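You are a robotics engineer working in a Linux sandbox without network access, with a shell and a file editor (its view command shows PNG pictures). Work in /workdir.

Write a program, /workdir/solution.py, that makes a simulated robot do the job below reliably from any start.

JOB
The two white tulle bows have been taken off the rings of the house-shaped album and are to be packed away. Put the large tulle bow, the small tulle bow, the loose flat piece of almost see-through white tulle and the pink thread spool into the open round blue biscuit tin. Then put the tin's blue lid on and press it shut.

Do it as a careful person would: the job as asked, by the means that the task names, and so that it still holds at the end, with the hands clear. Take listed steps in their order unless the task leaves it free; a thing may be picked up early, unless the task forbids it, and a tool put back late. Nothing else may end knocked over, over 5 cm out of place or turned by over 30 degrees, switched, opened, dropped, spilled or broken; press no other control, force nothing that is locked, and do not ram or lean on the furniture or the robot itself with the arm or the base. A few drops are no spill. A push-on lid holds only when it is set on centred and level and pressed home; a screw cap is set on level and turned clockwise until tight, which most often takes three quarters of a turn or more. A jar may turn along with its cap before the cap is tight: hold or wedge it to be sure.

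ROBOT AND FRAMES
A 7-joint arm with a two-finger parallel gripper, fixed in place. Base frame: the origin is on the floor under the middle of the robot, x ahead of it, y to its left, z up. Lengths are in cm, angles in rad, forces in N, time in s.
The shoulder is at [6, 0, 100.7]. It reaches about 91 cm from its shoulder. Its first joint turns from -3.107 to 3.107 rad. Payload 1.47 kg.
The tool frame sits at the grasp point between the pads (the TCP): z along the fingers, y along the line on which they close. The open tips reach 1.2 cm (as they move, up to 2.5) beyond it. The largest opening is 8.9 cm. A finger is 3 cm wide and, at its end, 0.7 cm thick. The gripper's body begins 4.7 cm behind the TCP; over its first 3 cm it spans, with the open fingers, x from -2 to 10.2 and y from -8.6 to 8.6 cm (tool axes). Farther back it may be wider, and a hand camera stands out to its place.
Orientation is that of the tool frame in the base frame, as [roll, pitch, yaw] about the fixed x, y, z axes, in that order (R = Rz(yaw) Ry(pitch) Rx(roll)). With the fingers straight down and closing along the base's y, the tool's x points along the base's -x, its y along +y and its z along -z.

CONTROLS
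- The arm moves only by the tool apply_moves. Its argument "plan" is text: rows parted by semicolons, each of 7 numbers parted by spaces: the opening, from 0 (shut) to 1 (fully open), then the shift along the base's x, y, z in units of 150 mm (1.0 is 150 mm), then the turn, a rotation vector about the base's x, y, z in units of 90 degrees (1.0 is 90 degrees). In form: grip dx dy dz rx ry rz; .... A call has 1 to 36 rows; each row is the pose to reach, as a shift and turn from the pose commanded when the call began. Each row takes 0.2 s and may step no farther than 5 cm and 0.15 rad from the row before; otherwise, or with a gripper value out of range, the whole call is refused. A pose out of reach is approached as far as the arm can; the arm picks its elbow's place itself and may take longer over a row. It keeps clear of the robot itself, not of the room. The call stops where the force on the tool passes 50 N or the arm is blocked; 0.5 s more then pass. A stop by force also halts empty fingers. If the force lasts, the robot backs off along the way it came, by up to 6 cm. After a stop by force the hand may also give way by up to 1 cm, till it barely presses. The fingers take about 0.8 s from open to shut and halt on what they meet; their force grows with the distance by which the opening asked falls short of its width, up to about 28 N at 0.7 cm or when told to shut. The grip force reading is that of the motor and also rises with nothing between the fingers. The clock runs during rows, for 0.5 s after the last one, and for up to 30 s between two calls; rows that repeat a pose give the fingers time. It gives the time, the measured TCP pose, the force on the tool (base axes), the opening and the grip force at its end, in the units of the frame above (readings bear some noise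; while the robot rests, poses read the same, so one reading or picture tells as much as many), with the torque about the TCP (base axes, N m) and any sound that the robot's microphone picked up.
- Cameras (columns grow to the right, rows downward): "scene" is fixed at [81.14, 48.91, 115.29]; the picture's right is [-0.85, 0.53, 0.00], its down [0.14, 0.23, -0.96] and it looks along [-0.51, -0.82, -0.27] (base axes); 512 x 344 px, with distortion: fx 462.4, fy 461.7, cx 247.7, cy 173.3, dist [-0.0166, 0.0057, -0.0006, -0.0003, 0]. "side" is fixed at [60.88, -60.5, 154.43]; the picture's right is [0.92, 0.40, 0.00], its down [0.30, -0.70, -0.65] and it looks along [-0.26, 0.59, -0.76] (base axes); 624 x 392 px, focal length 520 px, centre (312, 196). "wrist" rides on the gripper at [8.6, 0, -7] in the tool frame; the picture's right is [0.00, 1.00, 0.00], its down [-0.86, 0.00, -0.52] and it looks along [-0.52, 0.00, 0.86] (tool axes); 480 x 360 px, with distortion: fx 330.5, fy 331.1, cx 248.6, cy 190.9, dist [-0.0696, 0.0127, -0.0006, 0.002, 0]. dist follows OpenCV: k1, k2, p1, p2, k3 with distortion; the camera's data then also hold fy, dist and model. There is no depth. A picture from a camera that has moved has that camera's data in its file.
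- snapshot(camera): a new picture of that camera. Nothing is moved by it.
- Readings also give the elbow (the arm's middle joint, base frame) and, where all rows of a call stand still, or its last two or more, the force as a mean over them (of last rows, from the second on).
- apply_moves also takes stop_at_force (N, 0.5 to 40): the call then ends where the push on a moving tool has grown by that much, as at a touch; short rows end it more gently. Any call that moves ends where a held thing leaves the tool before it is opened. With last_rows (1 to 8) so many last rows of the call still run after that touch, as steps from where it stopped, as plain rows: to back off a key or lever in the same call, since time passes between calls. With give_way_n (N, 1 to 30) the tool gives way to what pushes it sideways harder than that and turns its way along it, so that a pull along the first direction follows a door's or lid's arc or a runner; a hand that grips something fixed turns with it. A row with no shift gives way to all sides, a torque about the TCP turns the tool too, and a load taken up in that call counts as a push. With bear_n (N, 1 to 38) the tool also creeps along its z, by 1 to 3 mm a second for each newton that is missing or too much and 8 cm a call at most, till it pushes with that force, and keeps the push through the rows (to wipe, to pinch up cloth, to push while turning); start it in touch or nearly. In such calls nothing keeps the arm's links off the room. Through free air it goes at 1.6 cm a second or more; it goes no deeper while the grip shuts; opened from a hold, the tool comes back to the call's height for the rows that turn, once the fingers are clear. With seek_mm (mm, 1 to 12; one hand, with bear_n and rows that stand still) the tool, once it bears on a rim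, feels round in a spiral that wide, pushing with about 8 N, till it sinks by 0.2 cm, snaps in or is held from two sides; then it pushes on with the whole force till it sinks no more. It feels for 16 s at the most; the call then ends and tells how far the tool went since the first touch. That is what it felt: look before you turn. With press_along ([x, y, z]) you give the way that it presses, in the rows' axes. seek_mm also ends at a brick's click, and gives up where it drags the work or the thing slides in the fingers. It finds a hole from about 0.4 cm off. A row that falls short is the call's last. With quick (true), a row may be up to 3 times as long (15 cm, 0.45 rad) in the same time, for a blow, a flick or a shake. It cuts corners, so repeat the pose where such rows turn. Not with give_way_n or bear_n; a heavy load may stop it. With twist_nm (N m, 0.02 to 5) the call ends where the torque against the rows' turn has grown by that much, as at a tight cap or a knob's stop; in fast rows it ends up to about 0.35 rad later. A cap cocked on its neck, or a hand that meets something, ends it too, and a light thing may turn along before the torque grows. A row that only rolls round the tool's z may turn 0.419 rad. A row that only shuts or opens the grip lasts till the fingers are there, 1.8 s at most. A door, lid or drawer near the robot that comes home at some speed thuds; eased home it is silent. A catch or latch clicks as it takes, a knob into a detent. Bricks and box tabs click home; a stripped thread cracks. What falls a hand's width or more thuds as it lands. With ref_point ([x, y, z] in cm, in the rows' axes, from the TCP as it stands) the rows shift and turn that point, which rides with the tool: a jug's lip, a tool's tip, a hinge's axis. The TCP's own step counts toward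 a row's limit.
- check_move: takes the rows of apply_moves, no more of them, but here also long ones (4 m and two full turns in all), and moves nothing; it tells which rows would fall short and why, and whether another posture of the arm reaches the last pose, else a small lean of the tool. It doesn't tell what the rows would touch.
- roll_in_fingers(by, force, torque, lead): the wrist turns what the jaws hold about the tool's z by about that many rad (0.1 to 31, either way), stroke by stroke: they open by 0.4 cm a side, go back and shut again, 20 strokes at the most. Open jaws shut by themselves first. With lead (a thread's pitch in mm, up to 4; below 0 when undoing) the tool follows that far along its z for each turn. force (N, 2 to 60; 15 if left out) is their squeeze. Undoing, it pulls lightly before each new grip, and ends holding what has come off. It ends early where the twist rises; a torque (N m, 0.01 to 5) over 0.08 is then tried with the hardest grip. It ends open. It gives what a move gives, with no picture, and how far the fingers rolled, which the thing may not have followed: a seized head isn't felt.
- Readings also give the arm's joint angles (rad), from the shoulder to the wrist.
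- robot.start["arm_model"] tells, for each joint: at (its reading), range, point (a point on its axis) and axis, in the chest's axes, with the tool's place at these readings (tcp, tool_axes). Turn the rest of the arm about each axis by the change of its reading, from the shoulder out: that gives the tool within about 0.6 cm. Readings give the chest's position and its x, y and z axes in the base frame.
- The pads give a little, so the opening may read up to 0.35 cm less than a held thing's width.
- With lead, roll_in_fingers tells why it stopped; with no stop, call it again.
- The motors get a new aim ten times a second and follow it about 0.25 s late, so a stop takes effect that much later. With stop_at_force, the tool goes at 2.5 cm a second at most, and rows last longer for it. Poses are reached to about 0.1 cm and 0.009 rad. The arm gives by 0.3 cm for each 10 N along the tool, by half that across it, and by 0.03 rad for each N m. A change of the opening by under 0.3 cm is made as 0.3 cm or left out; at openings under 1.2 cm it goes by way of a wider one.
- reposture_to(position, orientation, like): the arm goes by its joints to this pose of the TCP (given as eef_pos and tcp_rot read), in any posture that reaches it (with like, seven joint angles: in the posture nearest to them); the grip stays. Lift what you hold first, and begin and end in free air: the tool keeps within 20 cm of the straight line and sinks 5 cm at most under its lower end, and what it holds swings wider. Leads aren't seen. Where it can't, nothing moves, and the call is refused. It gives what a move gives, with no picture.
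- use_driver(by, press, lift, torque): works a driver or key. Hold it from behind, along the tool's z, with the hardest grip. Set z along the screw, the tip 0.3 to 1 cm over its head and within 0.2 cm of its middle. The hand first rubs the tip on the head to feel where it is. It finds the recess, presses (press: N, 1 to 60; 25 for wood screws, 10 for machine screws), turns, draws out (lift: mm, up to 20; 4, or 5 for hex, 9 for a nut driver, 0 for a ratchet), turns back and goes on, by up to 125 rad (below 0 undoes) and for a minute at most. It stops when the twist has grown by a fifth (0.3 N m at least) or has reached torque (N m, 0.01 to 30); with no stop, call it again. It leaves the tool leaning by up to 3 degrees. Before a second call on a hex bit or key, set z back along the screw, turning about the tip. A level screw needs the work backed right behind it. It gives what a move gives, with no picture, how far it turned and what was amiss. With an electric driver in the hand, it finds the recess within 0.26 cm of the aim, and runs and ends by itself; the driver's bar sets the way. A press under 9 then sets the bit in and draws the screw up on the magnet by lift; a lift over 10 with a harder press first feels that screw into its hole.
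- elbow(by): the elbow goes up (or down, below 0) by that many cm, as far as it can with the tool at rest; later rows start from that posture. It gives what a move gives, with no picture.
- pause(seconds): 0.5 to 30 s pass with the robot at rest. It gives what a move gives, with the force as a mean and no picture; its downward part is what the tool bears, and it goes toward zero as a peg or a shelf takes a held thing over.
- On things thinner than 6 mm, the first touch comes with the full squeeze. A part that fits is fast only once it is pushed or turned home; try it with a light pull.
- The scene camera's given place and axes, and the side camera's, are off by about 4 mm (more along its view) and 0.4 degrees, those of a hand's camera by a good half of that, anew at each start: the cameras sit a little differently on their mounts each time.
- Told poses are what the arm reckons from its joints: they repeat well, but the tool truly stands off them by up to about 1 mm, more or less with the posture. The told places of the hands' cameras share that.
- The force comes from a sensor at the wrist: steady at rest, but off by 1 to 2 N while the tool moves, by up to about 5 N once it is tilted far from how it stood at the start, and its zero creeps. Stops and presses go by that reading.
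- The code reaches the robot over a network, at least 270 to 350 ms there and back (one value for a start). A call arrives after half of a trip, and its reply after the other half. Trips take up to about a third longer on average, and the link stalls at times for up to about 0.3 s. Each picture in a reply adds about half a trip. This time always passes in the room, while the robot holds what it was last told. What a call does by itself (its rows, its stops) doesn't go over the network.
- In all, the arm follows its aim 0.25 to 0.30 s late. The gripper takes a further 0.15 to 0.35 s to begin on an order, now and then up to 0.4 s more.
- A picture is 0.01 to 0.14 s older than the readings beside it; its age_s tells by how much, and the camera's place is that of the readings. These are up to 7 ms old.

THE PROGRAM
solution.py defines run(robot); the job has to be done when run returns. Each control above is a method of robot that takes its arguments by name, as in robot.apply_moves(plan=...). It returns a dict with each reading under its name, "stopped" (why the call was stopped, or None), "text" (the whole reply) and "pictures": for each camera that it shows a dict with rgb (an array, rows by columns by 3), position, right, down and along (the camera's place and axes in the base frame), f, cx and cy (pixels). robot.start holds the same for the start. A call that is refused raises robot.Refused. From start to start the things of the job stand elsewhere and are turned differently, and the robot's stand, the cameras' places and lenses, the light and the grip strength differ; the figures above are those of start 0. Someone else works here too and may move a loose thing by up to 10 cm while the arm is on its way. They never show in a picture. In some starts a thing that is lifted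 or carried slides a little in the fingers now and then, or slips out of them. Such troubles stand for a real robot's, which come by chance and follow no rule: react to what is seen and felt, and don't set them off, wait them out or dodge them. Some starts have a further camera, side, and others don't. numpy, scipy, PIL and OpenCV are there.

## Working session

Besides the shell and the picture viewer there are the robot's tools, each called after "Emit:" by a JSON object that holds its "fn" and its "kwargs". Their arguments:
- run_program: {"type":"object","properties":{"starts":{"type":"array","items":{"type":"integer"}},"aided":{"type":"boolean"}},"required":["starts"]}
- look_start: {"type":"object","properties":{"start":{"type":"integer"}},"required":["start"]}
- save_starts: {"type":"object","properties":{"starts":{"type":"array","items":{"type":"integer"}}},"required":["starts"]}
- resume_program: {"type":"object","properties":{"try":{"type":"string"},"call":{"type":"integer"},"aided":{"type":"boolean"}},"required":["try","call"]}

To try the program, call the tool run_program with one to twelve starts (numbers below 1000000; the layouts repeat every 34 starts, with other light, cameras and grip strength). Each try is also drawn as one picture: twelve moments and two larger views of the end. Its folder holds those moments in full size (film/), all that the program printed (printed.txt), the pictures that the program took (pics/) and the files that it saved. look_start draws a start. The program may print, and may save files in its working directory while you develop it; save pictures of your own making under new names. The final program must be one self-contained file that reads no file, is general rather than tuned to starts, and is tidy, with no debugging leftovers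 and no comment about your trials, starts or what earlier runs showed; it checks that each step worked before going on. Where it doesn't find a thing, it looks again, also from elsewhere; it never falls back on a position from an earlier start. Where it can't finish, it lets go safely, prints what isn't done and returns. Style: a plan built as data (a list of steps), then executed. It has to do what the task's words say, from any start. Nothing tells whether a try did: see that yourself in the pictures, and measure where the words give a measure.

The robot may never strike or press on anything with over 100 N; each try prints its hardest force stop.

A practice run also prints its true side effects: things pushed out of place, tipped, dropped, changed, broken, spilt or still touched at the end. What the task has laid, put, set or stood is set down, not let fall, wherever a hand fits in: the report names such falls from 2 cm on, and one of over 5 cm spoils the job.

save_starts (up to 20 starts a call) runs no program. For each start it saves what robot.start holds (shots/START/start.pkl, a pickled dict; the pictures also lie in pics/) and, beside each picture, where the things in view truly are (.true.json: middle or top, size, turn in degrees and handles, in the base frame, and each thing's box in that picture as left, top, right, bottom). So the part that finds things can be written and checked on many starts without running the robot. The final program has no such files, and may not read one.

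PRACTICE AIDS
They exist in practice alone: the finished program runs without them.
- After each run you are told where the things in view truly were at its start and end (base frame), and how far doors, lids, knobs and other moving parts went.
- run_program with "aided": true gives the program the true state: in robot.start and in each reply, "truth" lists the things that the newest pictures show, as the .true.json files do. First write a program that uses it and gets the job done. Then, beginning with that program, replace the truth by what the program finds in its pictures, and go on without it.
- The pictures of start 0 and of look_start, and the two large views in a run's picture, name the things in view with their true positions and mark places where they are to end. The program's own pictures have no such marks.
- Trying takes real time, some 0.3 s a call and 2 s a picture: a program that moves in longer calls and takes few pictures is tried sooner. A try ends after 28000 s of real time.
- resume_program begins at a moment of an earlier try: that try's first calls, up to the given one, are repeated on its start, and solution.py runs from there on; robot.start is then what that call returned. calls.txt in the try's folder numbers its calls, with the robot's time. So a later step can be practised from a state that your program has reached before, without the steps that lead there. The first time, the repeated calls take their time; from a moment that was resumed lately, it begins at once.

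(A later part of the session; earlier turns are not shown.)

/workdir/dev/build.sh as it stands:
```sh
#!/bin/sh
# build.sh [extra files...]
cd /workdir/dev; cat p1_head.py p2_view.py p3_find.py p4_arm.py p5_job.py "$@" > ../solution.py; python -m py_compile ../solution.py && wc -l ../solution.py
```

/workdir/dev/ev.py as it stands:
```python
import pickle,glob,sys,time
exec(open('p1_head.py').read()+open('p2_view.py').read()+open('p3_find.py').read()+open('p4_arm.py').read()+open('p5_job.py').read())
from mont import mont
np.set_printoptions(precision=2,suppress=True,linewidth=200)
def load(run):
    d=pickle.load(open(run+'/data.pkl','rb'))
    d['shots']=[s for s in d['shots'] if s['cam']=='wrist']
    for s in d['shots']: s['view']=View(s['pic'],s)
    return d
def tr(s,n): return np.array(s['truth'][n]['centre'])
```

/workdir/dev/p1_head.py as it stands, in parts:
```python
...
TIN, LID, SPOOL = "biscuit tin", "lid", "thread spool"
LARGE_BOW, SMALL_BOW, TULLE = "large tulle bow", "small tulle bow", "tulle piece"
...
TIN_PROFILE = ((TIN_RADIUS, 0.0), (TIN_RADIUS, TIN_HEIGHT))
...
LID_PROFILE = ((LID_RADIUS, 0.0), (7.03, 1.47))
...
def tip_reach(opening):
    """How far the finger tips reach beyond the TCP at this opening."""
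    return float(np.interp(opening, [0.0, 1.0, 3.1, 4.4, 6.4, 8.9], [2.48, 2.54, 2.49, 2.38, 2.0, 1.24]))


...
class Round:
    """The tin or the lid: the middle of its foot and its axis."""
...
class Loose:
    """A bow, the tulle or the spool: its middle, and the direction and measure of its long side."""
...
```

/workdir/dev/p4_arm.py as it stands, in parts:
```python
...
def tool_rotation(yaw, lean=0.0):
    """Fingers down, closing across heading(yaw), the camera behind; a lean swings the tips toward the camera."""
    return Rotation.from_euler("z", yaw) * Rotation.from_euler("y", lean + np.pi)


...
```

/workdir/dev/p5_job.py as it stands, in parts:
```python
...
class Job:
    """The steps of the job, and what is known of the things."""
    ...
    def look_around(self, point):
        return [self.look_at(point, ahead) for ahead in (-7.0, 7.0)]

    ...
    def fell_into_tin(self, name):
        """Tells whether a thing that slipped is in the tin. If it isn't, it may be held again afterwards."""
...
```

Emit:
{"fn": "run_program", "kwargs": {"starts": [54,62,35,64], "aided": true}}

```text
start 54: the program ran to its end; ended at 267 s after 143 calls; force stops 0; side effects: none; picture: runs/013_start54/film.png
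truly, at the start (base frame, cm): tulle piece middle [40.4, -0.3, 76.3], its own corners [[35.8, 5.1, 76.0], [36.6, -5.6, 76.0], [44.8, -5.6, 76.0], [44.0, 5.1, 76.0]], 100% lying open; biscuit tin middle [37.3, 14.6, 78.5], turned 113.0 degrees; thread spool middle [37.3, 51.3, 78.1], turned -150.0 degrees; large tulle bow middle [51.4, 12.0, 77.2], its own corners [[53.1, 6.4, 77.7], [49.1, 12.9, 76.4], [54.1, 15.5, 77.3], [52.6, 17.7, 78.1]], 49% lying open; small tulle bow middle [56.0, 28.8, 76.7], its own corners [[57.9, 30.8, 79.1], [58.2, 28.7, 78.8], [57.6, 26.4, 78.4], [57.3, 32.0, 78.7]], 35% lying open; lid middle [40.0, 38.0, 77.7], turned -90.0 degrees; card tag middle [70.8, 18.0, 76.1], turned -92.0 degrees; card tag middle [71.3, 25.6, 76.1], turned -86.0 degrees; card tag middle [71.2, 10.5, 76.1], turned -87.0 degrees; window frame middle [50.4, 55.5, 76.1], turned -93.0 degrees
truly, at the end (base frame, cm): tulle piece middle [41.6, 4.7, 76.8], its own corners [[43.7, 10.7, 76.5], [36.3, 6.6, 76.0], [39.0, -0.8, 77.8], [46.8, 3.0, 76.1]], 86% lying open; biscuit tin middle [37.3, 14.6, 78.5], turned 113.0 degrees; thread spool middle [37.3, 51.3, 78.1], turned -150.0 degrees; large tulle bow middle [36.4, 11.0, 77.4], its own corners [[39.3, 11.6, 81.9], [34.2, 10.4, 76.6], [34.9, 14.7, 76.6], [34.2, 15.5, 78.5]], 43% lying open; small tulle bow middle [37.8, 14.2, 77.4], its own corners [[41.1, 13.3, 77.5], [40.3, 12.9, 77.5], [39.6, 12.1, 77.7], [36.8, 11.4, 77.7]], 19% lying open; large tulle bow knot middle [60.3, -18.0, 95.4], turned to 0.0 degrees (shut 0.0, open 188.0); album cover middle [57.9, -22.0, 86.0], turned to 24.8 degrees (shut 0.0, open 255.0); striped album page middle [61.0, -22.0, 84.7], turned to 9.2 degrees (shut 0.0,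 open 255.0); flowered album page middle [61.5, -22.5, 85.0], turned to 9.6 degrees (shut 0.0, open 255.0); dotted album page middle [63.3, -22.7, 85.0], turned to 2.8 degrees (shut 0.0, open 255.0); mini album middle [63.1, -22.8, 86.6], turned -90.0 degrees; card tag middle [71.2, 10.5, 76.1], turned -87.0 degrees; lid middle [40.0, 38.0, 77.7], turned -90.0 degrees; card tag middle [70.8, 18.0, 76.1], turned -92.0 degrees; card tag middle [71.3, 25.6, 76.1], turned -86.0 degrees
truly, parts that move: large tulle bow knot turns from 0 (shut) to 188 (open) degrees: 0 at the start, 0 to 0 on the way, 0 at the end; album cover turns from 0 (shut) to 255 (open) degrees: 24.8 at the start, 24.8 to 24.8 on the way, 24.8 at the end; striped album page turns from 0 (shut) to 255 (open) degrees: 9.2 at the start, 9.2 to 9.2 on the way, 9.2 at the end; flowered album page turns from 0 (shut) to 255 (open) degrees: 9.6 at the start, 9.6 to 9.6 on the way, 9.6 at the end; dotted album page turns from 0 (shut) to 255 (open) degrees: 2.8 at the start, 2.8 to 2.8 on the way, 2.8 at the end
Setback (put the large tulle bow into the tin): the held thing left the tool (injected)
Setback (put the small tulle bow into the tin): the held thing left the tool (injected)
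Setback (put the tulle piece into the tin): the held thing left the tool (injected)
(); return ok
  File "solution.py", line 1056, in carry_out
    action(job, *arguments)
    ~~~~~~^^^^^^^^^^^^^^^^^
  File "solution.py", line 934, in pack
    if name in self.lost_at and self.fell_into_tin(name):
                                ~~~~~~~~~~~~~~~~~~^^^^^^
  File "solution.py", line 891, in fell_into_tin
    if self.search(name, self.look_around(lost), lost, 20.0) or self.feel_for(name, places):
                                                                ~~~~~~~~~~~~~^^^^^^^^^^^^^^
  File "solution.py", line 866, in feel_for
    yaw = self.grasp_yaw(name, place)
  File "solution.py", line 747, in grasp_yaw
    return min(bearing(at) - np.linspace(0.15, 2.6, 50), key=cost)
  File "solution.py", line 742, in cost
    offset = (self.known[other].at - at)[:2]
              ~~~~~~~~~~~~~~~~~~~~~^~~~
ValueError: operands could not be broadcast together with shapes (3,) (2,)

start 62: the program ran to its end; ended at 264 s after 142 calls; force stops 0; side effects: none; picture: runs/013_start62/film.png
truly, at the start (base frame, cm): tulle piece middle [40.4, 4.7, 76.3], its own corners [[35.8, 10.1, 76.0], [36.6, -0.6, 76.0], [44.8, -0.6, 76.0], [44.0, 10.1, 76.0]], 100% lying open; biscuit tin middle [41.6, 22.8, 78.5], turned -172.0 degrees; thread spool middle [31.5, 11.4, 78.1], turned 126.0 degrees; large tulle bow middle [51.4, 17.0, 77.2], its own corners [[53.1, 11.4, 77.7], [49.1, 17.9, 76.4], [54.1, 20.5, 77.3], [52.6, 22.7, 78.1]], 49% lying open; small tulle bow middle [56.0, 33.8, 76.7], its own corners [[57.9, 35.8, 79.1], [58.2, 33.7, 78.8], [57.6, 31.4, 78.4], [57.3, 37.0, 78.7]], 35% lying open; large tulle bow knot middle [60.3, -13.0, 95.4],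 turned to 0.0 degrees (shut 0.0, open 188.0); small tulle bow knot middle [58.8, -21.6, 95.4], turned to 0.0 degrees (shut 0.0, open 188.0); album cover middle [57.9, -17.0, 86.0], turned to 24.8 degrees (shut 0.0, open 255.0); card tag middle [61.6, -12.6, 82.5], turned -100.0 degrees; striped album page middle [61.0, -17.0, 84.7], turned to 9.2 degrees (shut 0.0, open 255.0); flowered album page middle [61.5, -17.5, 85.0], turned to 9.6 degrees (shut 0.0, open 255.0); dotted album page middle [63.3, -17.7, 85.0], turned to 2.8 degrees (shut 0.0, open 255.0); mini album middle [63.1, -17.8, 86.6], turned -90.0 degrees
truly, at the end (base frame, cm): tulle piece middle [42.7, 13.6, 79.4], its own corners [[45.8, 18.4, 81.7], [38.4, 16.5, 80.5], [39.2, 9.3, 76.9], [46.8, 12.6, 76.0]], 64% lying open; biscuit tin middle [41.6, 22.8, 78.5], turned -172.0 degrees; thread spool middle [31.5, 11.4, 78.1], turned 126.0 degrees; large tulle bow middle [42.3, 18.9, 77.1], its own corners [[39.1, 18.4, 80.6], [41.8, 20.5, 77.3], [45.3, 20.7, 77.8], [46.5, 21.9, 77.5]], 43% lying open; small tulle bow middle [39.3, 21.9, 77.4], its own corners [[35.9, 24.3, 76.5], [36.8, 24.5, 77.7], [39.9, 23.1, 78.2], [41.7, 23.9, 76.5]], 32% lying open; large tulle bow knot middle [60.3, -13.0, 95.4], turned to 0.0 degrees (shut 0.0, open 188.0); album cover middle [57.9, -17.0, 86.0], turned to 24.8 degrees (shut 0.0, open 255.0); card tag middle [61.6, -12.6, 82.5], turned -100.0 degrees; small tulle bow knot middle [58.8, -21.6, 95.4], turned to 0.0 degrees (shut 0.0, open 188.0); card tag middle [71.2, 15.5, 76.1], turned -87.0 degrees; striped album page middle [61.0, -17.0, 84.7], turned to 9.2 degrees (shut 0.0, open 255.0); flowered album page middle [61.5, -17.5, 85.0], turned to 9.6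 degrees (shut 0.0, open 255.0); card tag middle [70.8, 23.0, 76.1], turned -92.0 degrees; dotted album page middle [63.3, -17.7, 85.0], turned to 2.8 degrees (shut 0.0, open 255.0); lid middle [40.0, 43.0, 77.7], turned -90.0 degrees; mini album middle [63.1, -17.8, 86.6], turned -90.0 degrees
truly, parts that move: large tulle bow knot turns from 0 (shut) to 188 (open) degrees: 0 at the start, 0 to 0 on the way, 0 at the end; small tulle bow knot turns from 0 (shut) to 188 (open) degrees: 0 at the start, 0 to 0 on the way, 0 at the end; album cover turns from 0 (shut) to 255 (open) degrees: 24.8 at the start, 24.8 to 24.8 on the way, 24.8 at the end; striped album page turns from 0 (shut) to 255 (open) degrees: 9.2 at the start, 9.2 to 9.2 on the way, 9.2 at the end; flowered album page turns from 0 (shut) to 255 (open) degrees: 9.6 at the start, 9.6 to 9.6 on the way, 9.6 at the end; dotted album page turns from 0 (shut) to 255 (open) degrees: 2.8 at the start, 2.8 to 2.8 on the way, 2.8 at the end; striped photo flap turns from 0 (shut) to 165 (open) degrees: 0 at the start, 0 to 0 on the way, 0 at the end; desk lamp head turns from 0 (shut) to 50 (open) degrees: 0 at the start, 0 to 0 on the way, 0 at the end
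Setback (put the large tulle bow into the tin): the held thing left the tool (injected)
Setback (put the small tulle bow into the tin): the held thing left the tool (injected)
Setback (put the tulle piece into the tin): the held thing left the tool (injected)
(); return ok
  File "solution.py", line 1056, in carry_out
    action(job, *arguments)
    ~~~~~~^^^^^^^^^^^^^^^^^
  File "solution.py", line 934, in pack
    if name in self.lost_at and self.fell_into_tin(name):
                                ~~~~~~~~~~~~~~~~~~^^^^^^
  File "solution.py", line 891, in fell_into_tin
    if self.search(name, self.look_around(lost), lost, 20.0) or self.feel_for(name, places):
                                                                ~~~~~~~~~~~~~^^^^^^^^^^^^^^
  File "solution.py", line 866, in feel_for
    yaw = self.grasp_yaw(name, place)
  File "solution.py", line 747, in grasp_yaw
    return min(bearing(at) - np.linspace(0.15, 2.6, 50), key=cost)
  File "solution.py", line 742, in cost
    offset = (self.known[other].at - at)[:2]
              ~~~~~~~~~~~~~~~~~~~~~^~~~
ValueError: operands could not be broadcast together with shapes (3,) (2,)

start 35: the program ran to its end; ended at 291 s after 153 calls; force stops 0; side effects: none; picture: runs/013_start35/film.png
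truly, at the start (base frame, cm): tulle piece middle [40.4, -0.3, 76.3], its own corners [[35.8, 5.1, 76.0], [36.6, -5.6, 76.0], [44.8, -5.6, 76.0], [44.0, 5.1, 76.0]], 100% lying open; biscuit tin middle [25.4, 13.7, 78.5], turned 21.0 degrees; thread spool middle [23.3, 32.3, 78.1], turned -77.0 degrees; large tulle bow middle [51.4, 12.0, 77.2], its own corners [[53.1, 6.4, 77.7], [49.1, 12.9, 76.4], [54.1, 15.5, 77.3], [52.6, 17.7, 78.1]], 49% lying open; small tulle bow middle [56.0, 28.8, 76.7], its own corners [[57.9, 30.8, 79.1], [58.2, 28.7, 78.8], [57.6, 26.4, 78.4], [57.3, 32.0, 78.7]], 35% lying open; large tulle bow knot middle [60.3, -18.0, 95.4], turned to 0.0 degrees (shut 0.0, open 188.0); album cover middle [57.9, -22.0, 86.0], turned to 24.8 degrees (shut 0.0, open 255.0); flowered album page middle [61.5, -22.5, 85.0], turned to 9.6 degrees (shut 0.0, open 255.0); dotted album page middle [63.3, -22.7, 85.0], turned to 2.8 degrees (shut 0.0, open 255.0); mini album middle [63.1, -22.8, 86.6], turned -90.0 degrees
truly, at the end (base frame, cm): tulle piece middle [33.0, 8.6, 79.1], its own corners [[31.8, 14.4, 81.7], [27.9, 7.5, 81.0], [32.6, 2.9, 76.0], [36.5, 11.2, 76.0]], 65% lying open; biscuit tin middle [25.4, 13.7, 78.5], turned 21.0 degrees; thread spool middle [23.3, 32.3, 78.1], turned -77.0 degrees; large tulle bow middle [28.4, 10.8, 77.2], its own corners [[24.5, 8.1, 79.5], [27.7, 12.2, 77.5], [31.0, 13.9, 77.4], [30.7, 15.1, 78.8]], 43% lying open; small tulle bow middle [24.4, 13.0, 77.5], its own corners [[26.7, 14.4, 78.3], [26.7, 14.2, 77.1], [25.7, 15.3, 77.1], [26.4, 13.7, 78.8]], 19% lying open; lid middle [40.0, 38.0, 77.7], turned -90.0 degrees; album cover middle [57.9, -22.0, 86.0], turned to 24.8 degrees (shut 0.0,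 open 255.0)
truly, parts that move: large tulle bow knot turns from 0 (shut) to 188 (open) degrees: 0 at the start, 0 to 0 on the way, 0 at the end; album cover turns from 0 (shut) to 255 (open) degrees: 24.8 at the start, 24.8 to 24.8 on the way, 24.8 at the end; flowered album page turns from 0 (shut) to 255 (open) degrees: 9.6 at the start, 9.6 to 9.6 on the way, 9.6 at the end; dotted album page turns from 0 (shut) to 255 (open) degrees: 2.8 at the start, 2.8 to 2.8 on the way, 2.8 at the end; desk lamp head turns from 0 (shut) to 50 (open) degrees: 0 at the start, 0 to 0 on the way, 0 at the end; striped album page turns from 0 (shut) to 255 (open) degrees: 9.2 at the start, 9.2 to 9.2 on the way, 9.2 at the end
Setback (put the large tulle bow into the tin): the held thing left the tool (injected)
Setback (put the small tulle bow into the tin): the held thing left the tool (injected)
Setback (put the tulle piece into the tin): the held thing left the tool (injected)
(); return ok
  File "solution.py", line 1056, in carry_out
    action(job, *arguments)
    ~~~~~~^^^^^^^^^^^^^^^^^
  File "solution.py", line 934, in pack
    if name in self.lost_at and self.fell_into_tin(name):
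                                ~~~~~~~~~~~~~~~~~~^^^^^^
  File "solution.py", line 891, in fell_into_tin
    if self.search(name, self.look_around(lost), lost, 20.0) or self.feel_for(name, places):
                                                                ~~~~~~~~~~~~~^^^^^^^^^^^^^^
  File "solution.py", line 866, in feel_for
    yaw = self.grasp_yaw(name, place)
  File "solution.py", line 747, in grasp_yaw
    return min(bearing(at) - np.linspace(0.15, 2.6, 50), key=cost)
  File "solution.py", line 742, in cost
    offset = (self.known[other].at - at)[:2]
              ~~~~~~~~~~~~~~~~~~~~~^~~~
ValueError: operands could not be broadcast together with shapes (3,) (2,)

start 64: the program ran to its end; ended at 102 s after 56 calls; force stops 0; side effects: none; picture: runs/013_start64/film.png
truly, at the start (base frame, cm): tulle piece middle [45.4, 4.7, 76.3], its own corners [[40.8, 10.1, 76.0], [41.6, -0.6, 76.0], [49.8, -0.6, 76.0], [49.0, 10.1, 76.0]], 100% lying open; biscuit tin middle [41.1, 19.8, 78.5], turned -66.0 degrees; thread spool middle [28.6, 37.5, 78.1], turned 12.0 degrees; large tulle bow middle [56.4, 17.0, 77.2], its own corners [[58.1, 11.4, 77.7], [54.1, 17.9, 76.4], [59.1, 20.5, 77.3], [57.6, 22.7, 78.1]], 49% lying open; small tulle bow middle [61.0, 33.9, 76.7], its own corners [[62.9, 35.8, 79.1], [63.2, 33.7, 78.8], [62.6, 31.4, 78.4], [62.3, 37.0, 78.7]], 35% lying open; lid middle [45.0, 43.0, 77.7], turned -90.0 degrees
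truly, at the end (base frame, cm): tulle piece middle [45.4, 4.7, 76.3], its own corners [[40.8, 10.1, 76.0], [41.6, -0.6, 76.0], [49.8, -0.6, 76.0], [49.0, 10.1, 76.0]], 100% lying open; biscuit tin middle [41.1, 19.8, 78.5], turned -66.0 degrees; thread spool middle [28.6, 37.5, 78.1], turned 12.0 degrees; large tulle bow middle [47.9, 19.7, 80.6], its own corners [[44.8, 18.1, 84.8], [47.5, 21.9, 80.6], [49.1, 18.6, 77.1], [50.0, 20.4, 76.2]], 32% lying open; small tulle bow middle [61.0, 33.9, 76.7], its own corners [[62.9, 35.8, 79.1], [63.2, 33.7, 78.8], [62.6, 31.4, 78.4], [62.3, 37.0, 78.7]], 35% lying open; lid middle [45.0, 43.0, 77.7], turned -90.0 degrees; card tag middle [75.8, 23.0, 76.1], turned -92.0 degrees; card tag middle [76.2, 15.5, 76.1], turned -87.0 degrees; large tulle bow knot middle [65.3, -13.0, 95.4], turned to 0.0 degrees (shut 0.0, open 188.0); card tag middle [76.3, 30.6, 76.1], turned -86.0 degrees; desk lamp head middle [87.8, 25.7, 114.1], turned to 0.0 degrees (shut 0.0, open 50.0); card tag middle [66.6, -12.6, 82.5], turned -100.0 degrees; album cover middle [62.9, -17.0, 86.0], turned to 24.8 degrees (shut 0.0, open 255.0); desk caddy middle [88.2, 12.5, 86.5], turned -77.0 degrees; striped album page middle [66.1, -17.0, 84.7], turned to 9.2 degrees (shut 0.0, open 255.0); flowered album page middle [66.6, -17.4, 85.0], turned to 9.6 degrees (shut 0.0, open 255.0)
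truly, parts that move: large tulle bow knot turns from 0 (shut) to 188 (open) degrees: 0 at the start, 0 to 0 on the way, 0 at the end; small tulle bow knot turns from 0 (shut) to 188 (open) degrees: 0 at the start, 0 to 0 on the way, 0 at the end; album cover turns from 0 (shut) to 255 (open) degrees: 24.8 at the start, 24.8 to 24.8 on the way, 24.8 at the end; striped album page turns from 0 (shut) to 255 (open) degrees: 9.2 at the start, 9.2 to 9.2 on the way, 9.2 at the end; flowered album page turns from 0 (shut) to 255 (open) degrees: 9.6 at the start, 9.6 to 9.6 on the way, 9.6 at the end; dotted album page turns from 0 (shut) to 255 (open) degrees: 2.8 at the start, 2.8 to 2.8 on the way, 2.8 at the end; desk lamp head turns from 0 (shut) to 50 (open) degrees: 0 at the start, 0 to 0 on the way, 0 at the end
Setback (put the large tulle bow into the tin): the held thing left the tool (injected)
(); return ok
  File "solution.py", line 1056, in carry_out
    action(job, *arguments)
    ~~~~~~^^^^^^^^^^^^^^^^^
  File "solution.py", line 934, in pack
    if name in self.lost_at and self.fell_into_tin(name):
                                ~~~~~~~~~~~~~~~~~~^^^^^^
  File "solution.py", line 891, in fell_into_tin
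    if self.search(name, self.look_around(lost), lost, 20.0) or self.feel_for(name, places):
                                                                ~~~~~~~~~~~~~^^^^^^^^^^^^^^
  File "solution.py", line 866, in feel_for
    yaw = self.grasp_yaw(name, place)
  File "solution.py", line 747, in grasp_yaw
    return min(bearing(at) - np.linspace(0.15, 2.6, 50), key=cost)
  File "solution.py", line 742, in cost
    offset = (self.known[other].at - at)[:2]
              ~~~~~~~~~~~~~~~~~~~~~^~~~
ValueError: operands could not be broadcast together with shapes (3,) (2,)
```

```bash
cd /workdir/dev; sed -i 's/offset = (self.known\[other\].at - at)\[:2\]/offset = self.known[other].at[:2] - at[:2]/' p5_job.py; cat > mock.py <<'E'
from ev import *
class Fake:
    class Refused(Exception): pass
    def __init__(s):
        s.p=np.array([40,10,100.]); s.R=tool_rotation(-1.2); s.w=8.88; s.start=s.read(); s.n=0; s.catch=0.0
        s.pic=dict(rgb=np.full((360,480,3),128,np.uint8),f=330,cx=240,cy=180)
    def read(s,stop=None): return dict(eef_pos=list(s.p),tcp_rot=list(s.R.as_euler('xyz')),gripper_width=s.w,text='',stopped=stop,moment=[0,0,0])
    def apply_moves(s,plan,**o):
        rows=np.array([r.split() for r in plan.split(';')],float); assert len(rows)<=36; s.n+=1
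        d=np.diff(np.vstack([np.zeros(6),rows[:,1:]]),axis=0); assert np.linalg.norm(d[:,:3],axis=1).max()*15<=5 and np.linalg.norm(d[:,3:],axis=1).max()*np.pi/2<=.15
        s.p=s.p+rows[-1,1:4]*15; s.R=Rotation.from_rotvec(rows[-1,4:]*np.pi/2)*s.R; s.w=max(rows[-1,0]*8.88,s.catch)
        if s.p[2]<76+tip_reach(s.w): s.p[2]=76+tip_reach(s.w); print('  touch',s.p); return s.read('force on the tool changed')
        return s.read()
    def snapshot(s,camera):
        M=s.R.as_matrix(); return dict(pictures=dict(wrist=dict(s.pic,position=s.p+M@[8.6,0,-7],right=M@[0,1,0],down=M@[-.86,0,-.52],along=M@[-.52,0,.86])))
    def reposture_to(s,position,orientation,like): s.p=np.array(position); s.R=Rotation.from_euler('xyz',orientation); return s.read()
for lost,catch in (([46,12,89.],0),([38,14.5,89.],0),([50,12,89.],0.2)):
    f=Fake(); f.catch=catch; j=Job(f); j.packing_yaw=-1.2
    j.known={TIN:Round(TIN_PROFILE,np.array([37.,14.6,76])),LID:Round(LID_PROFILE,np.array([40.,38,76])),SPOOL:Loose(np.array([25.,30,78]),0,4.3),LARGE_BOW:Loose(np.array([51.,12,77]),0,10),SMALL_BOW:Loose(np.array([56.,28,77]),0,7),TULLE:Loose(np.array([40.,0,76]),0,10.7)}
    j.look_round_tin=lambda:j.look_around(j.known[TIN].at)
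    j.taken_from[LARGE_BOW]=np.array([56.,12,78]); j.lost_at[LARGE_BOW]=np.array(lost)
    print(lost,j.fell_into_tin(LARGE_BOW),j.held,f.n)
j.lost_at[SPOOL]=np.array([38,14.5,89.]); print(j.fell_into_tin(SPOOL))
E
python mock.py && ./build.sh harness.py inject.py
```

```text
  touch [46.63 11.91 78.  ]
  touch [46.63 11.91 78.48]
  touch [50.71 12.   78.  ]
  touch [50.71 12.   78.48]
  touch [54.24 12.   78.  ]
  touch [54.24 12.   78.48]
[46, 12, 89.0] False None 22
  touch [46.94 13.47 78.  ]
  touch [46.94 13.47 78.48]
  touch [51.24 12.66 78.  ]
  touch [51.24 12.66 78.48]
  touch [56. 12. 78.]
  touch [56.   12.   78.48]
  touch [46.94 13.47 78.  ]
  touch [46.94 13.47 78.48]
[38, 14.5, 89.0] True None 32
  touch [50.18 12.   78.  ]
  touch [50.18 12.   78.49]
[50, 12, 89.0] False large tulle bow 11
False
1149 ../solution.py
```

Emit:
{"fn": "run_program", "kwargs": {"starts": [54,62,35,64], "aided": true}}

```text
start 54: the program ran to its end; ended at 366 s after 211 calls; force stops 0; side effects: none; picture: runs/014_start54/film.png
truly, at the start (base frame, cm): tulle piece middle [40.4, -0.3, 76.3], its own corners [[35.8, 5.1, 76.0], [36.6, -5.6, 76.0], [44.8, -5.6, 76.0], [44.0, 5.1, 76.0]], 100% lying open; biscuit tin middle [37.3, 14.6, 78.5], turned 113.0 degrees; thread spool middle [37.3, 51.3, 78.1], turned -150.0 degrees; large tulle bow middle [51.4, 12.0, 77.2], its own corners [[53.1, 6.4, 77.7], [49.1, 12.9, 76.4], [54.1, 15.5, 77.3], [52.6, 17.7, 78.1]], 49% lying open; small tulle bow middle [56.0, 28.8, 76.7], its own corners [[57.9, 30.8, 79.1], [58.2, 28.7, 78.8], [57.6, 26.4, 78.4], [57.3, 32.0, 78.7]], 35% lying open; lid middle [40.0, 38.0, 77.7], turned -90.0 degrees; card tag middle [70.8, 18.0, 76.1], turned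 -92.0 degrees; card tag middle [71.3, 25.6, 76.1], turned -86.0 degrees; card tag middle [71.2, 10.5, 76.1], turned -87.0 degrees; window frame middle [50.4, 55.5, 76.1], turned -93.0 degrees
truly, at the end (base frame, cm): tulle piece middle [36.9, 14.2, 77.8], its own corners [[37.8, 20.6, 77.1], [31.7, 14.9, 79.6], [37.4, 9.2, 81.0], [41.4, 13.4, 78.8]], 75% lying open; biscuit tin middle [37.3, 14.6, 78.5], turned 113.0 degrees; thread spool middle [35.8, 17.7, 78.6], turned 176.0 degrees; large tulle bow middle [39.9, 12.3, 77.1], its own corners [[35.3, 9.3, 77.7], [41.3, 14.6, 76.4], [42.4, 11.0, 79.6], [41.6, 11.3, 81.0]], 43% lying open; small tulle bow middle [34.4, 10.5, 77.8], its own corners [[32.6, 10.4, 81.0], [32.7, 11.0, 80.3], [32.8, 12.1, 79.5], [33.4, 13.3, 76.6]], 23% lying open; lid middle [37.3, 14.6, 81.2], turned -115.0 degrees; large tulle bow knot middle [60.3, -18.0, 95.4], turned to 0.0 degrees (shut 0.0, open 188.0); card tag middle [70.8, 18.0, 76.1], turned -92.0 degrees; card tag middle [71.2, 10.5, 76.1], turned -87.0 degrees; card tag middle [71.3, 25.6, 76.1], turned -86.0 degrees; card tag middle [61.6, -17.6, 82.5], turned -100.0 degrees; album cover middle [57.9, -22.0, 86.0], turned to 24.8 degrees (shut 0.0, open 255.0)
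truly, parts that move: large tulle bow knot turns from 0 (shut) to 188 (open) degrees: 0 at the start, 0 to 0 on the way, 0 at the end; album cover turns from 0 (shut) to 255 (open) degrees: 24.8 at the start, 24.8 to 24.8 on the way, 24.8 at the end; striped album page turns from 0 (shut) to 255 (open) degrees: 9.2 at the start, 9.2 to 9.2 on the way, 9.2 at the end; flowered album page turns from 0 (shut) to 255 (open) degrees: 9.6 at the start, 9.6 to 9.6 on the way, 9.6 at the end; dotted album page turns from 0 (shut) to 255 (open) degrees: 2.8 at the start, 2.8 to 2.8 on the way, 2.8 at the end; punch lever turns from 0 (shut) to 32 (open) degrees: -0 at the start, -0 to -0 on the way, -0 at the end
Setback (put the large tulle bow into the tin): the held thing left the tool (injected)
Setback (put the small tulle bow into the tin): the held thing left the tool (injected)
Setback (put the tulle piece into the tin): the held thing left the tool (injected)
Done: both bows, the tulle and the spool are in the tin, and its lid is pressed shut.

start 62: the program ran to its end; ended at 395 s after 213 calls; force stops 0; side effects: none; picture: runs/014_start62/film.png
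truly, at the start (base frame, cm): tulle piece middle [40.4, 4.7, 76.3], its own corners [[35.8, 10.1, 76.0], [36.6, -0.6, 76.0], [44.8, -0.6, 76.0], [44.0, 10.1, 76.0]], 100% lying open; biscuit tin middle [41.6, 22.8, 78.5], turned -172.0 degrees; thread spool middle [31.5, 11.4, 78.1], turned 126.0 degrees; large tulle bow middle [51.4, 17.0, 77.2], its own corners [[53.1, 11.4, 77.7], [49.1, 17.9, 76.4], [54.1, 20.5, 77.3], [52.6, 22.7, 78.1]], 49% lying open; small tulle bow middle [56.0, 33.8, 76.7], its own corners [[57.9, 35.8, 79.1], [58.2, 33.7, 78.8], [57.6, 31.4, 78.4], [57.3, 37.0, 78.7]], 35% lying open; large tulle bow knot middle [60.3, -13.0, 95.4], turned to 0.0 degrees (shut 0.0, open 188.0); small tulle bow knot middle [58.8, -21.6, 95.4], turned to 0.0 degrees (shut 0.0, open 188.0); album cover middle [57.9, -17.0, 86.0], turned to 24.8 degrees (shut 0.0, open 255.0); card tag middle [61.6, -12.6, 82.5], turned -100.0 degrees; striped album page middle [61.0, -17.0, 84.7], turned to 9.2 degrees (shut 0.0, open 255.0); flowered album page middle [61.5, -17.5, 85.0], turned to 9.6 degrees (shut 0.0, open 255.0); dotted album page middle [63.3, -17.7, 85.0], turned to 2.8 degrees (shut 0.0, open 255.0); mini album middle [63.1, -17.8, 86.6], turned -90.0 degrees
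truly, at the end (base frame, cm): tulle piece middle [40.3, 22.8, 78.2], its own corners [[42.4, 29.1, 77.0], [35.3, 24.1, 79.2], [39.3, 17.2, 80.9], [44.8, 23.3, 80.9]], 78% lying open; biscuit tin middle [41.5, 22.8, 78.5], turned -172.0 degrees; thread spool middle [39.7, 25.7, 78.6], turned 133.0 degrees; large tulle bow middle [42.7, 20.8, 76.9], its own corners [[40.2, 17.0, 79.7], [41.9, 23.0, 77.1], [47.4, 20.9, 77.2], [46.8, 24.9, 77.2]], 60% lying open; small tulle bow middle [43.1, 20.6, 78.8], its own corners [[45.3, 21.2, 77.5], [45.3, 20.1, 78.6], [44.8, 18.3, 78.7], [45.2, 23.1, 78.2]], 23% lying open; lid middle [41.5, 22.8, 81.3], turned -110.0 degrees; card tag middle [70.8, 23.0, 76.1], turned -92.0 degrees; card tag middle [71.2, 15.5, 76.1], turned -87.0 degrees; card tag middle [71.3, 30.6, 76.1], turned -86.0 degrees; large tulle bow knot middle [60.3, -13.0, 95.4], turned to 0.0 degrees (shut 0.0, open 188.0); desk lamp head middle [82.8, 25.7, 114.1], turned to 0.0 degrees (shut 0.0, open 50.0)
truly, parts that move: large tulle bow knot turns from 0 (shut) to 188 (open) degrees: 0 at the start, 0 to 0 on the way, 0 at the end; small tulle bow knot turns from 0 (shut) to 188 (open) degrees: 0 at the start, 0 to 0 on the way, 0 at the end; album cover turns from 0 (shut) to 255 (open) degrees: 24.8 at the start, 24.8 to 24.8 on the way, 24.8 at the end; striped album page turns from 0 (shut) to 255 (open) degrees: 9.2 at the start, 9.2 to 9.2 on the way, 9.2 at the end; flowered album page turns from 0 (shut) to 255 (open) degrees: 9.6 at the start, 9.6 to 9.6 on the way, 9.6 at the end; dotted album page turns from 0 (shut) to 255 (open) degrees: 2.8 at the start, 2.8 to 2.8 on the way, 2.8 at the end; striped photo flap turns from 0 (shut) to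 165 (open) degrees: 0 at the start, 0 to 0 on the way, 0 at the end; desk lamp head turns from 0 (shut) to 50 (open) degrees: 0 at the start, 0 to 0 on the way, 0 at the end
Setback (put the large tulle bow into the tin): the held thing left the tool (injected)
Setback (put the small tulle bow into the tin): the held thing left the tool (injected)
Setback (put the tulle piece into the tin): the held thing left the tool (injected)
Done: both bows, the tulle and the spool are in the tin, and its lid is pressed shut.

start 35: the program ran to its end; ended at 409 s after 221 calls; force stops 1, the hardest at 54 N; side effects: none; picture: runs/014_start35/film.png
truly, at the start (base frame, cm): tulle piece middle [40.4, -0.3, 76.3], its own corners [[35.8, 5.1, 76.0], [36.6, -5.6, 76.0], [44.8, -5.6, 76.0], [44.0, 5.1, 76.0]], 100% lying open; biscuit tin middle [25.4, 13.7, 78.5], turned 21.0 degrees; thread spool middle [23.3, 32.3, 78.1], turned -77.0 degrees; large tulle bow middle [51.4, 12.0, 77.2], its own corners [[53.1, 6.4, 77.7], [49.1, 12.9, 76.4], [54.1, 15.5, 77.3], [52.6, 17.7, 78.1]], 49% lying open; small tulle bow middle [56.0, 28.8, 76.7], its own corners [[57.9, 30.8, 79.1], [58.2, 28.7, 78.8], [57.6, 26.4, 78.4], [57.3, 32.0, 78.7]], 35% lying open; large tulle bow knot middle [60.3, -18.0, 95.4], turned to 0.0 degrees (shut 0.0, open 188.0); album cover middle [57.9, -22.0, 86.0], turned to 24.8 degrees (shut 0.0, open 255.0); flowered album page middle [61.5, -22.5, 85.0], turned to 9.6 degrees (shut 0.0, open 255.0); dotted album page middle [63.3, -22.7, 85.0], turned to 2.8 degrees (shut 0.0, open 255.0); mini album middle [63.1, -22.8, 86.6], turned -90.0 degrees
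truly, at the end (base frame, cm): tulle piece middle [27.5, 15.0, 78.8], its own corners [[28.0, 20.1, 81.1], [23.2, 17.2, 76.4], [25.4, 9.5, 77.3], [32.3, 13.8, 81.1]], 72% lying open; biscuit tin middle [25.4, 13.7, 78.5], turned 21.0 degrees; thread spool middle [23.3, 16.5, 78.6], turned -103.0 degrees; large tulle bow middle [28.4, 10.3, 77.2], its own corners [[24.1, 8.7, 79.2], [27.2, 10.9, 77.1], [31.0, 13.0, 77.4], [30.8, 13.9, 79.0]], 41% lying open; small tulle bow middle [21.7, 11.1, 77.3], its own corners [[20.5, 13.2, 80.0], [23.5, 12.5, 78.8], [24.3, 12.7, 77.3], [20.7, 14.1, 78.1]], 27% lying open; lid middle [25.4, 13.7, 81.3], turned -104.0 degrees
truly, parts that move: large tulle bow knot turns from 0 (shut) to 188 (open) degrees: 0 at the start, 0 to 0 on the way, 0 at the end; album cover turns from 0 (shut) to 255 (open) degrees: 24.8 at the start, 24.8 to 24.8 on the way, 24.8 at the end; flowered album page turns from 0 (shut) to 255 (open) degrees: 9.6 at the start, 9.6 to 9.6 on the way, 9.6 at the end; dotted album page turns from 0 (shut) to 255 (open) degrees: 2.8 at the start, 2.8 to 2.8 on the way, 2.8 at the end; desk lamp head turns from 0 (shut) to 50 (open) degrees: 0 at the start, 0 to 0 on the way, 0 at the end; striped album page turns from 0 (shut) to 255 (open) degrees: 9.2 at the start, 9.2 to 9.2 on the way, 9.2 at the end; punch lever turns from 0 (shut) to 32 (open) degrees: -0 at the start, -0 to -0 on the way, -0 at the end
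Setback (put the large tulle bow into the tin): the held thing left the tool (injected)
Setback (put the small tulle bow into the tin): the held thing left the tool (injected)
Setback (put the tulle piece into the tin): the held thing left the tool (injected)
Done: both bows, the tulle and the spool are in the tin, and its lid is pressed shut.

start 64: the program ran to its end; ended at 458 s after 233 calls; force stops 0; side effects: none; picture: runs/014_start64/film.png
truly, at the start (base frame, cm): tulle piece middle [45.4, 4.7, 76.3], its own corners [[40.8, 10.1, 76.0], [41.6, -0.6, 76.0], [49.8, -0.6, 76.0], [49.0, 10.1, 76.0]], 100% lying open; biscuit tin middle [41.1, 19.8, 78.5], turned -66.0 degrees; thread spool middle [28.6, 37.5, 78.1], turned 12.0 degrees; large tulle bow middle [56.4, 17.0, 77.2], its own corners [[58.1, 11.4, 77.7], [54.1, 17.9, 76.4], [59.1, 20.5, 77.3], [57.6, 22.7, 78.1]], 49% lying open; small tulle bow middle [61.0, 33.9, 76.7], its own corners [[62.9, 35.8, 79.1], [63.2, 33.7, 78.8], [62.6, 31.4, 78.4], [62.3, 37.0, 78.7]], 35% lying open; lid middle [45.0, 43.0, 77.7], turned -90.0 degrees
truly, at the end (base frame, cm): tulle piece middle [40.9, 20.2, 77.4], its own corners [[39.1, 25.8, 76.6], [36.6, 18.9, 78.9], [42.0, 14.7, 79.4], [45.0, 22.0, 79.1]], 73% lying open; biscuit tin middle [41.1, 19.8, 78.5], turned -65.0 degrees; thread spool middle [39.4, 22.7, 78.6], turned -18.0 degrees; large tulle bow middle [40.7, 18.3, 76.9], its own corners [[35.5, 17.4, 78.7], [42.8, 20.0, 76.4], [42.0, 14.7, 78.5], [45.2, 16.8, 79.5]], 58% lying open; small tulle bow middle [44.1, 23.0, 78.3], its own corners [[46.7, 22.0, 81.1], [45.5, 21.2, 80.4], [45.4, 20.6, 79.4], [46.7, 22.7, 76.4]], 23% lying open; lid middle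 [41.1, 19.8, 81.3], turned -110.0 degrees; large tulle bow knot middle [65.3, -13.0, 95.4], turned to 0.0 degrees (shut 0.0, open 188.0); card tag middle [75.8, 23.0, 76.1], turned -92.0 degrees; card tag middle [76.2, 15.5, 76.1], turned -87.0 degrees
truly, parts that move: large tulle bow knot turns from 0 (shut) to 188 (open) degrees: 0 at the start, 0 to 0 on the way, 0 at the end; small tulle bow knot turns from 0 (shut) to 188 (open) degrees: 0 at the start, 0 to 0 on the way, 0 at the end; album cover turns from 0 (shut) to 255 (open) degrees: 24.8 at the start, 24.8 to 24.8 on the way, 24.8 at the end; striped album page turns from 0 (shut) to 255 (open) degrees: 9.2 at the start, 9.2 to 9.2 on the way, 9.2 at the end; flowered album page turns from 0 (shut) to 255 (open) degrees: 9.6 at the start, 9.6 to 9.6 on the way, 9.6 at the end; dotted album page turns from 0 (shut) to 255 (open) degrees: 2.8 at the start, 2.8 to 2.8 on the way, 2.8 at the end; desk lamp head turns from 0 (shut) to 50 (open) degrees: 0 at the start, 0 to 0 on the way, 0 at the end; punch lever turns from 0 (shut) to 32 (open) degrees: -0 at the start, -0 to -0 on the way, -0 at the end
Setback (put the large tulle bow into the tin): the held thing left the tool (injected)
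Setback (put the small tulle bow into the tin): the held thing left the tool (injected)
Setback (put the tulle piece into the tin): the held thing left the tool (injected)
Done: both bows, the tulle and the spool are in the tin, and its lid is pressed shut.
```

```bash
cd /workdir/dev; grep "put_lid_on\|press_lid" ../runs/014_start35/log.txt | grep -v "SNAP\|travel" | cut -c1-175; grep -m1 -B2 "passed its limit" ../runs/014_start35/log.txt | cut -c1-200; echo; grep "/press/" ../runs/014_start54/log.txt ../runs/014_start62/log.txt -h | cut -c1-150
```

```text
197 put_lid_on/take_lid 372.6 [39.81, 38.0, 80.47] F [-1.0, 0.0, -0.1] M [-0.02, -0.15] w 4.83 {'stop_at_force': 8}  ['stops so far: 1, the hardest at 54 N']  1803
198 put_lid_on/take_lid/grip 374.2 [39.84, 37.95, 80.51] F [-0.3, -0.1, -0.1] M [-0.04, -0.05] w 2.11   ['stops so far: 1, the hardest at 54 N']  1806
199 put_lid_on/take_lid/lift/rise 376.1 [39.83, 37.92, 88.97] F [-0.8, 0.4, -1.3] M [-0.07, -0.1] w 2.11   ['stops so far: 1, the hardest at 54 N']  1809
203 put_lid_on/seat_lid 381.5 [25.24, 13.77, 86.4] F [-0.7, 0.2, -0.7] M [-0.03, -0.1] w 2.11   ['stops so far: 1, the hardest at 54 N']  1819
204 put_lid_on/seat_lid/touch 383.8 [25.32, 13.72, 84.2] F [-1.0, 0.1, 0.7] M [-0.08, -0.08] w 2.11 {'stop_at_force': 8.0} stopped in row 7: the force on the tool changed by a
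205 put_lid_on/press/grip 385.2 [25.31, 13.74, 84.08] F [-2.1, -0.6, 4.9] M [-0.14, 0.05] w 2.08 {'bear_n': 8.0}  ['heard: snap', 'stops so far: 1, the hardest at 54 N']  1878
206 put_lid_on/release/grip 387.4 [25.31, 13.74, 84.07] F [-0.7, -0.1, 0.1] M [0.01, -0.1] w 4.35   ['stops so far: 1, the hardest at 54 N']  1894
207 put_lid_on/release/rise 388.9 [25.26, 13.69, 91.76] F [-0.6, 0.4, -0.1] M [-0.07, -0.09] w 4.35   ['stops so far: 1, the hardest at 54 N']  1896
210 press_lid_shut/grip 393.2 [25.35, 13.68, 91.92] F [-0.6, 0.2, -0.2] M [-0.03, -0.08] w 0.0   ['stops so far: 1, the hardest at 54 N']  1901
211 press_lid_shut 394.4 [25.27, 13.66, 87.58] F [-0.5, -0.1, -0.6] M [0.01, -0.07] w 0.0   ['stops so far: 1, the hardest at 54 N']  1903
212 press_lid_shut/touch 396.6 [25.29, 13.7, 85.38] F [-1.0, 0.0, 0.6] M [-0.03, -0.09] w 0.0 {'stop_at_force': 5.0} stopped in row 7: the force on the tool changed by as much
213 press_lid_shut/press/grip 398.1 [25.3, 13.71, 85.38] F [-5.1, -2.9, 10.6] M [-0.11, 0.01] w 0.0 {'bear_n': 9.0}  ['stops so far: 1, the hardest at 54 N']  1910
214 press_lid_shut/press/grip 399.5 [25.31, 13.71, 85.37] F [-8.1, -5.1, 18.4] M [-0.15, 0.07] w 0.0 {'bear_n': 17.0}  ['stops so far: 1, the hardest at 54 N']  1913
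215 press_lid_shut/press/grip 400.9 [25.31, 13.72, 85.37] F [-11.1, -7.4, 25.7] M [-0.2, 0.17] w 0.0 {'bear_n': 24.0}  ['stops so far: 1, the hardest at 54 N']  1917
216 press_lid_shut/press/grip 402.3 [25.32, 13.72, 85.37] F [-13.3, -8.8, 31.0] M [-0.24, 0.2] w 0.0 {'bear_n': 30.0}  ['stops so far: 1, the hardest at 54 N']  1921
217 press_lid_shut/rise 403.7 [25.32, 13.67, 90.79] F [-0.5, 0.1, -0.2] M [-0.03, -0.07] w 0.0   ['stops so far: 1, the hardest at 54 N']  1924
166 pack/fell_into_tin/feel_for/pinch 319.7 [34.18, 9.03, 79.19] F [-0.4, 0.0, -0.3] M [-0.02, -0.06] w 6.43 {'stop_at_force': 10}    1649
167 pack/fell_into_tin/feel_for/pinch/touch 321.4 [34.12, 9.04, 77.99] F [-1.2, 0.2, 2.1] M [-0.11, 0.01] w 6.48 {'stop_at_force': 3.0} stopped in row 5: the force on the tool changed by as much as wa
168 pack/fell_into_tin/feel_for/pinch/grip 323.2 [34.05, 9.02, 78.41] F [-0.9, 0.2, 1.0] M [-0.04, -0.1] w 0.0 {'bear_n': 4.0} stopped in row 2: the force on the tool passed its limit at 54 N (the rea

195 put_lid_on/press/grip 342.1 [37.38, 14.49, 83.96] F [-3.2, -0.6, 8.9] M [0.0, 0.05] w 2.03 {'bear_n': 8.0}  ['heard: snap']  1913
203 press_lid_shut/press/grip 355.6 [37.3, 14.46, 85.35] F [-4.2, -2.2, 9.4] M [0.0, 0.04] w 0.0 {'bear_n': 9.0}    1947
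204 press_lid_shut/press/grip 357.0 [37.3, 14.46, 85.35] F [-8.2, -4.4, 18.7] M [-0.04, 0.18] w 0.0 {'bear_n': 17.0}    1952
205 press_lid_shut/press/grip 358.4 [37.3, 14.46, 85.35] F [-11.4, -5.9, 26.0] M [-0.08, 0.24] w 0.0 {'bear_n': 24.0}    1956
206 press_lid_shut/press/grip 359.9 [37.31, 14.46, 85.35] F [-13.2, -6.8, 30.6] M [-0.11, 0.31] w 0.0 {'bear_n': 30.0}    1960
197 put_lid_on/press/grip 372.1 [41.28, 23.21, 84.04] F [-3.8, -2.3, 8.9] M [-0.12, 0.11] w 2.11 {'bear_n': 8.0}    2289
205 press_lid_shut/press/grip 384.6 [41.34, 23.22, 85.5] F [-3.9, -2.4, 10.8] M [-0.15, 0.16] w 0.0 {'bear_n': 9.0}    2303
206 press_lid_shut/press/grip 386.0 [41.34, 23.23, 85.5] F [-6.6, -4.2, 17.3] M [-0.2, 0.22] w 0.0 {'bear_n': 17.0}    2306
207 press_lid_shut/press/grip 387.5 [41.34, 23.23, 85.5] F [-10.0, -6.4, 25.5] M [-0.28, 0.3] w 0.0 {'bear_n': 24.0}    2309
208 press_lid_shut/press/grip 388.9 [41.35, 23.24, 85.49] F [-12.7, -8.1, 31.9] M [-0.34, 0.35] w 0.0 {'bear_n': 30.0}    2313
```

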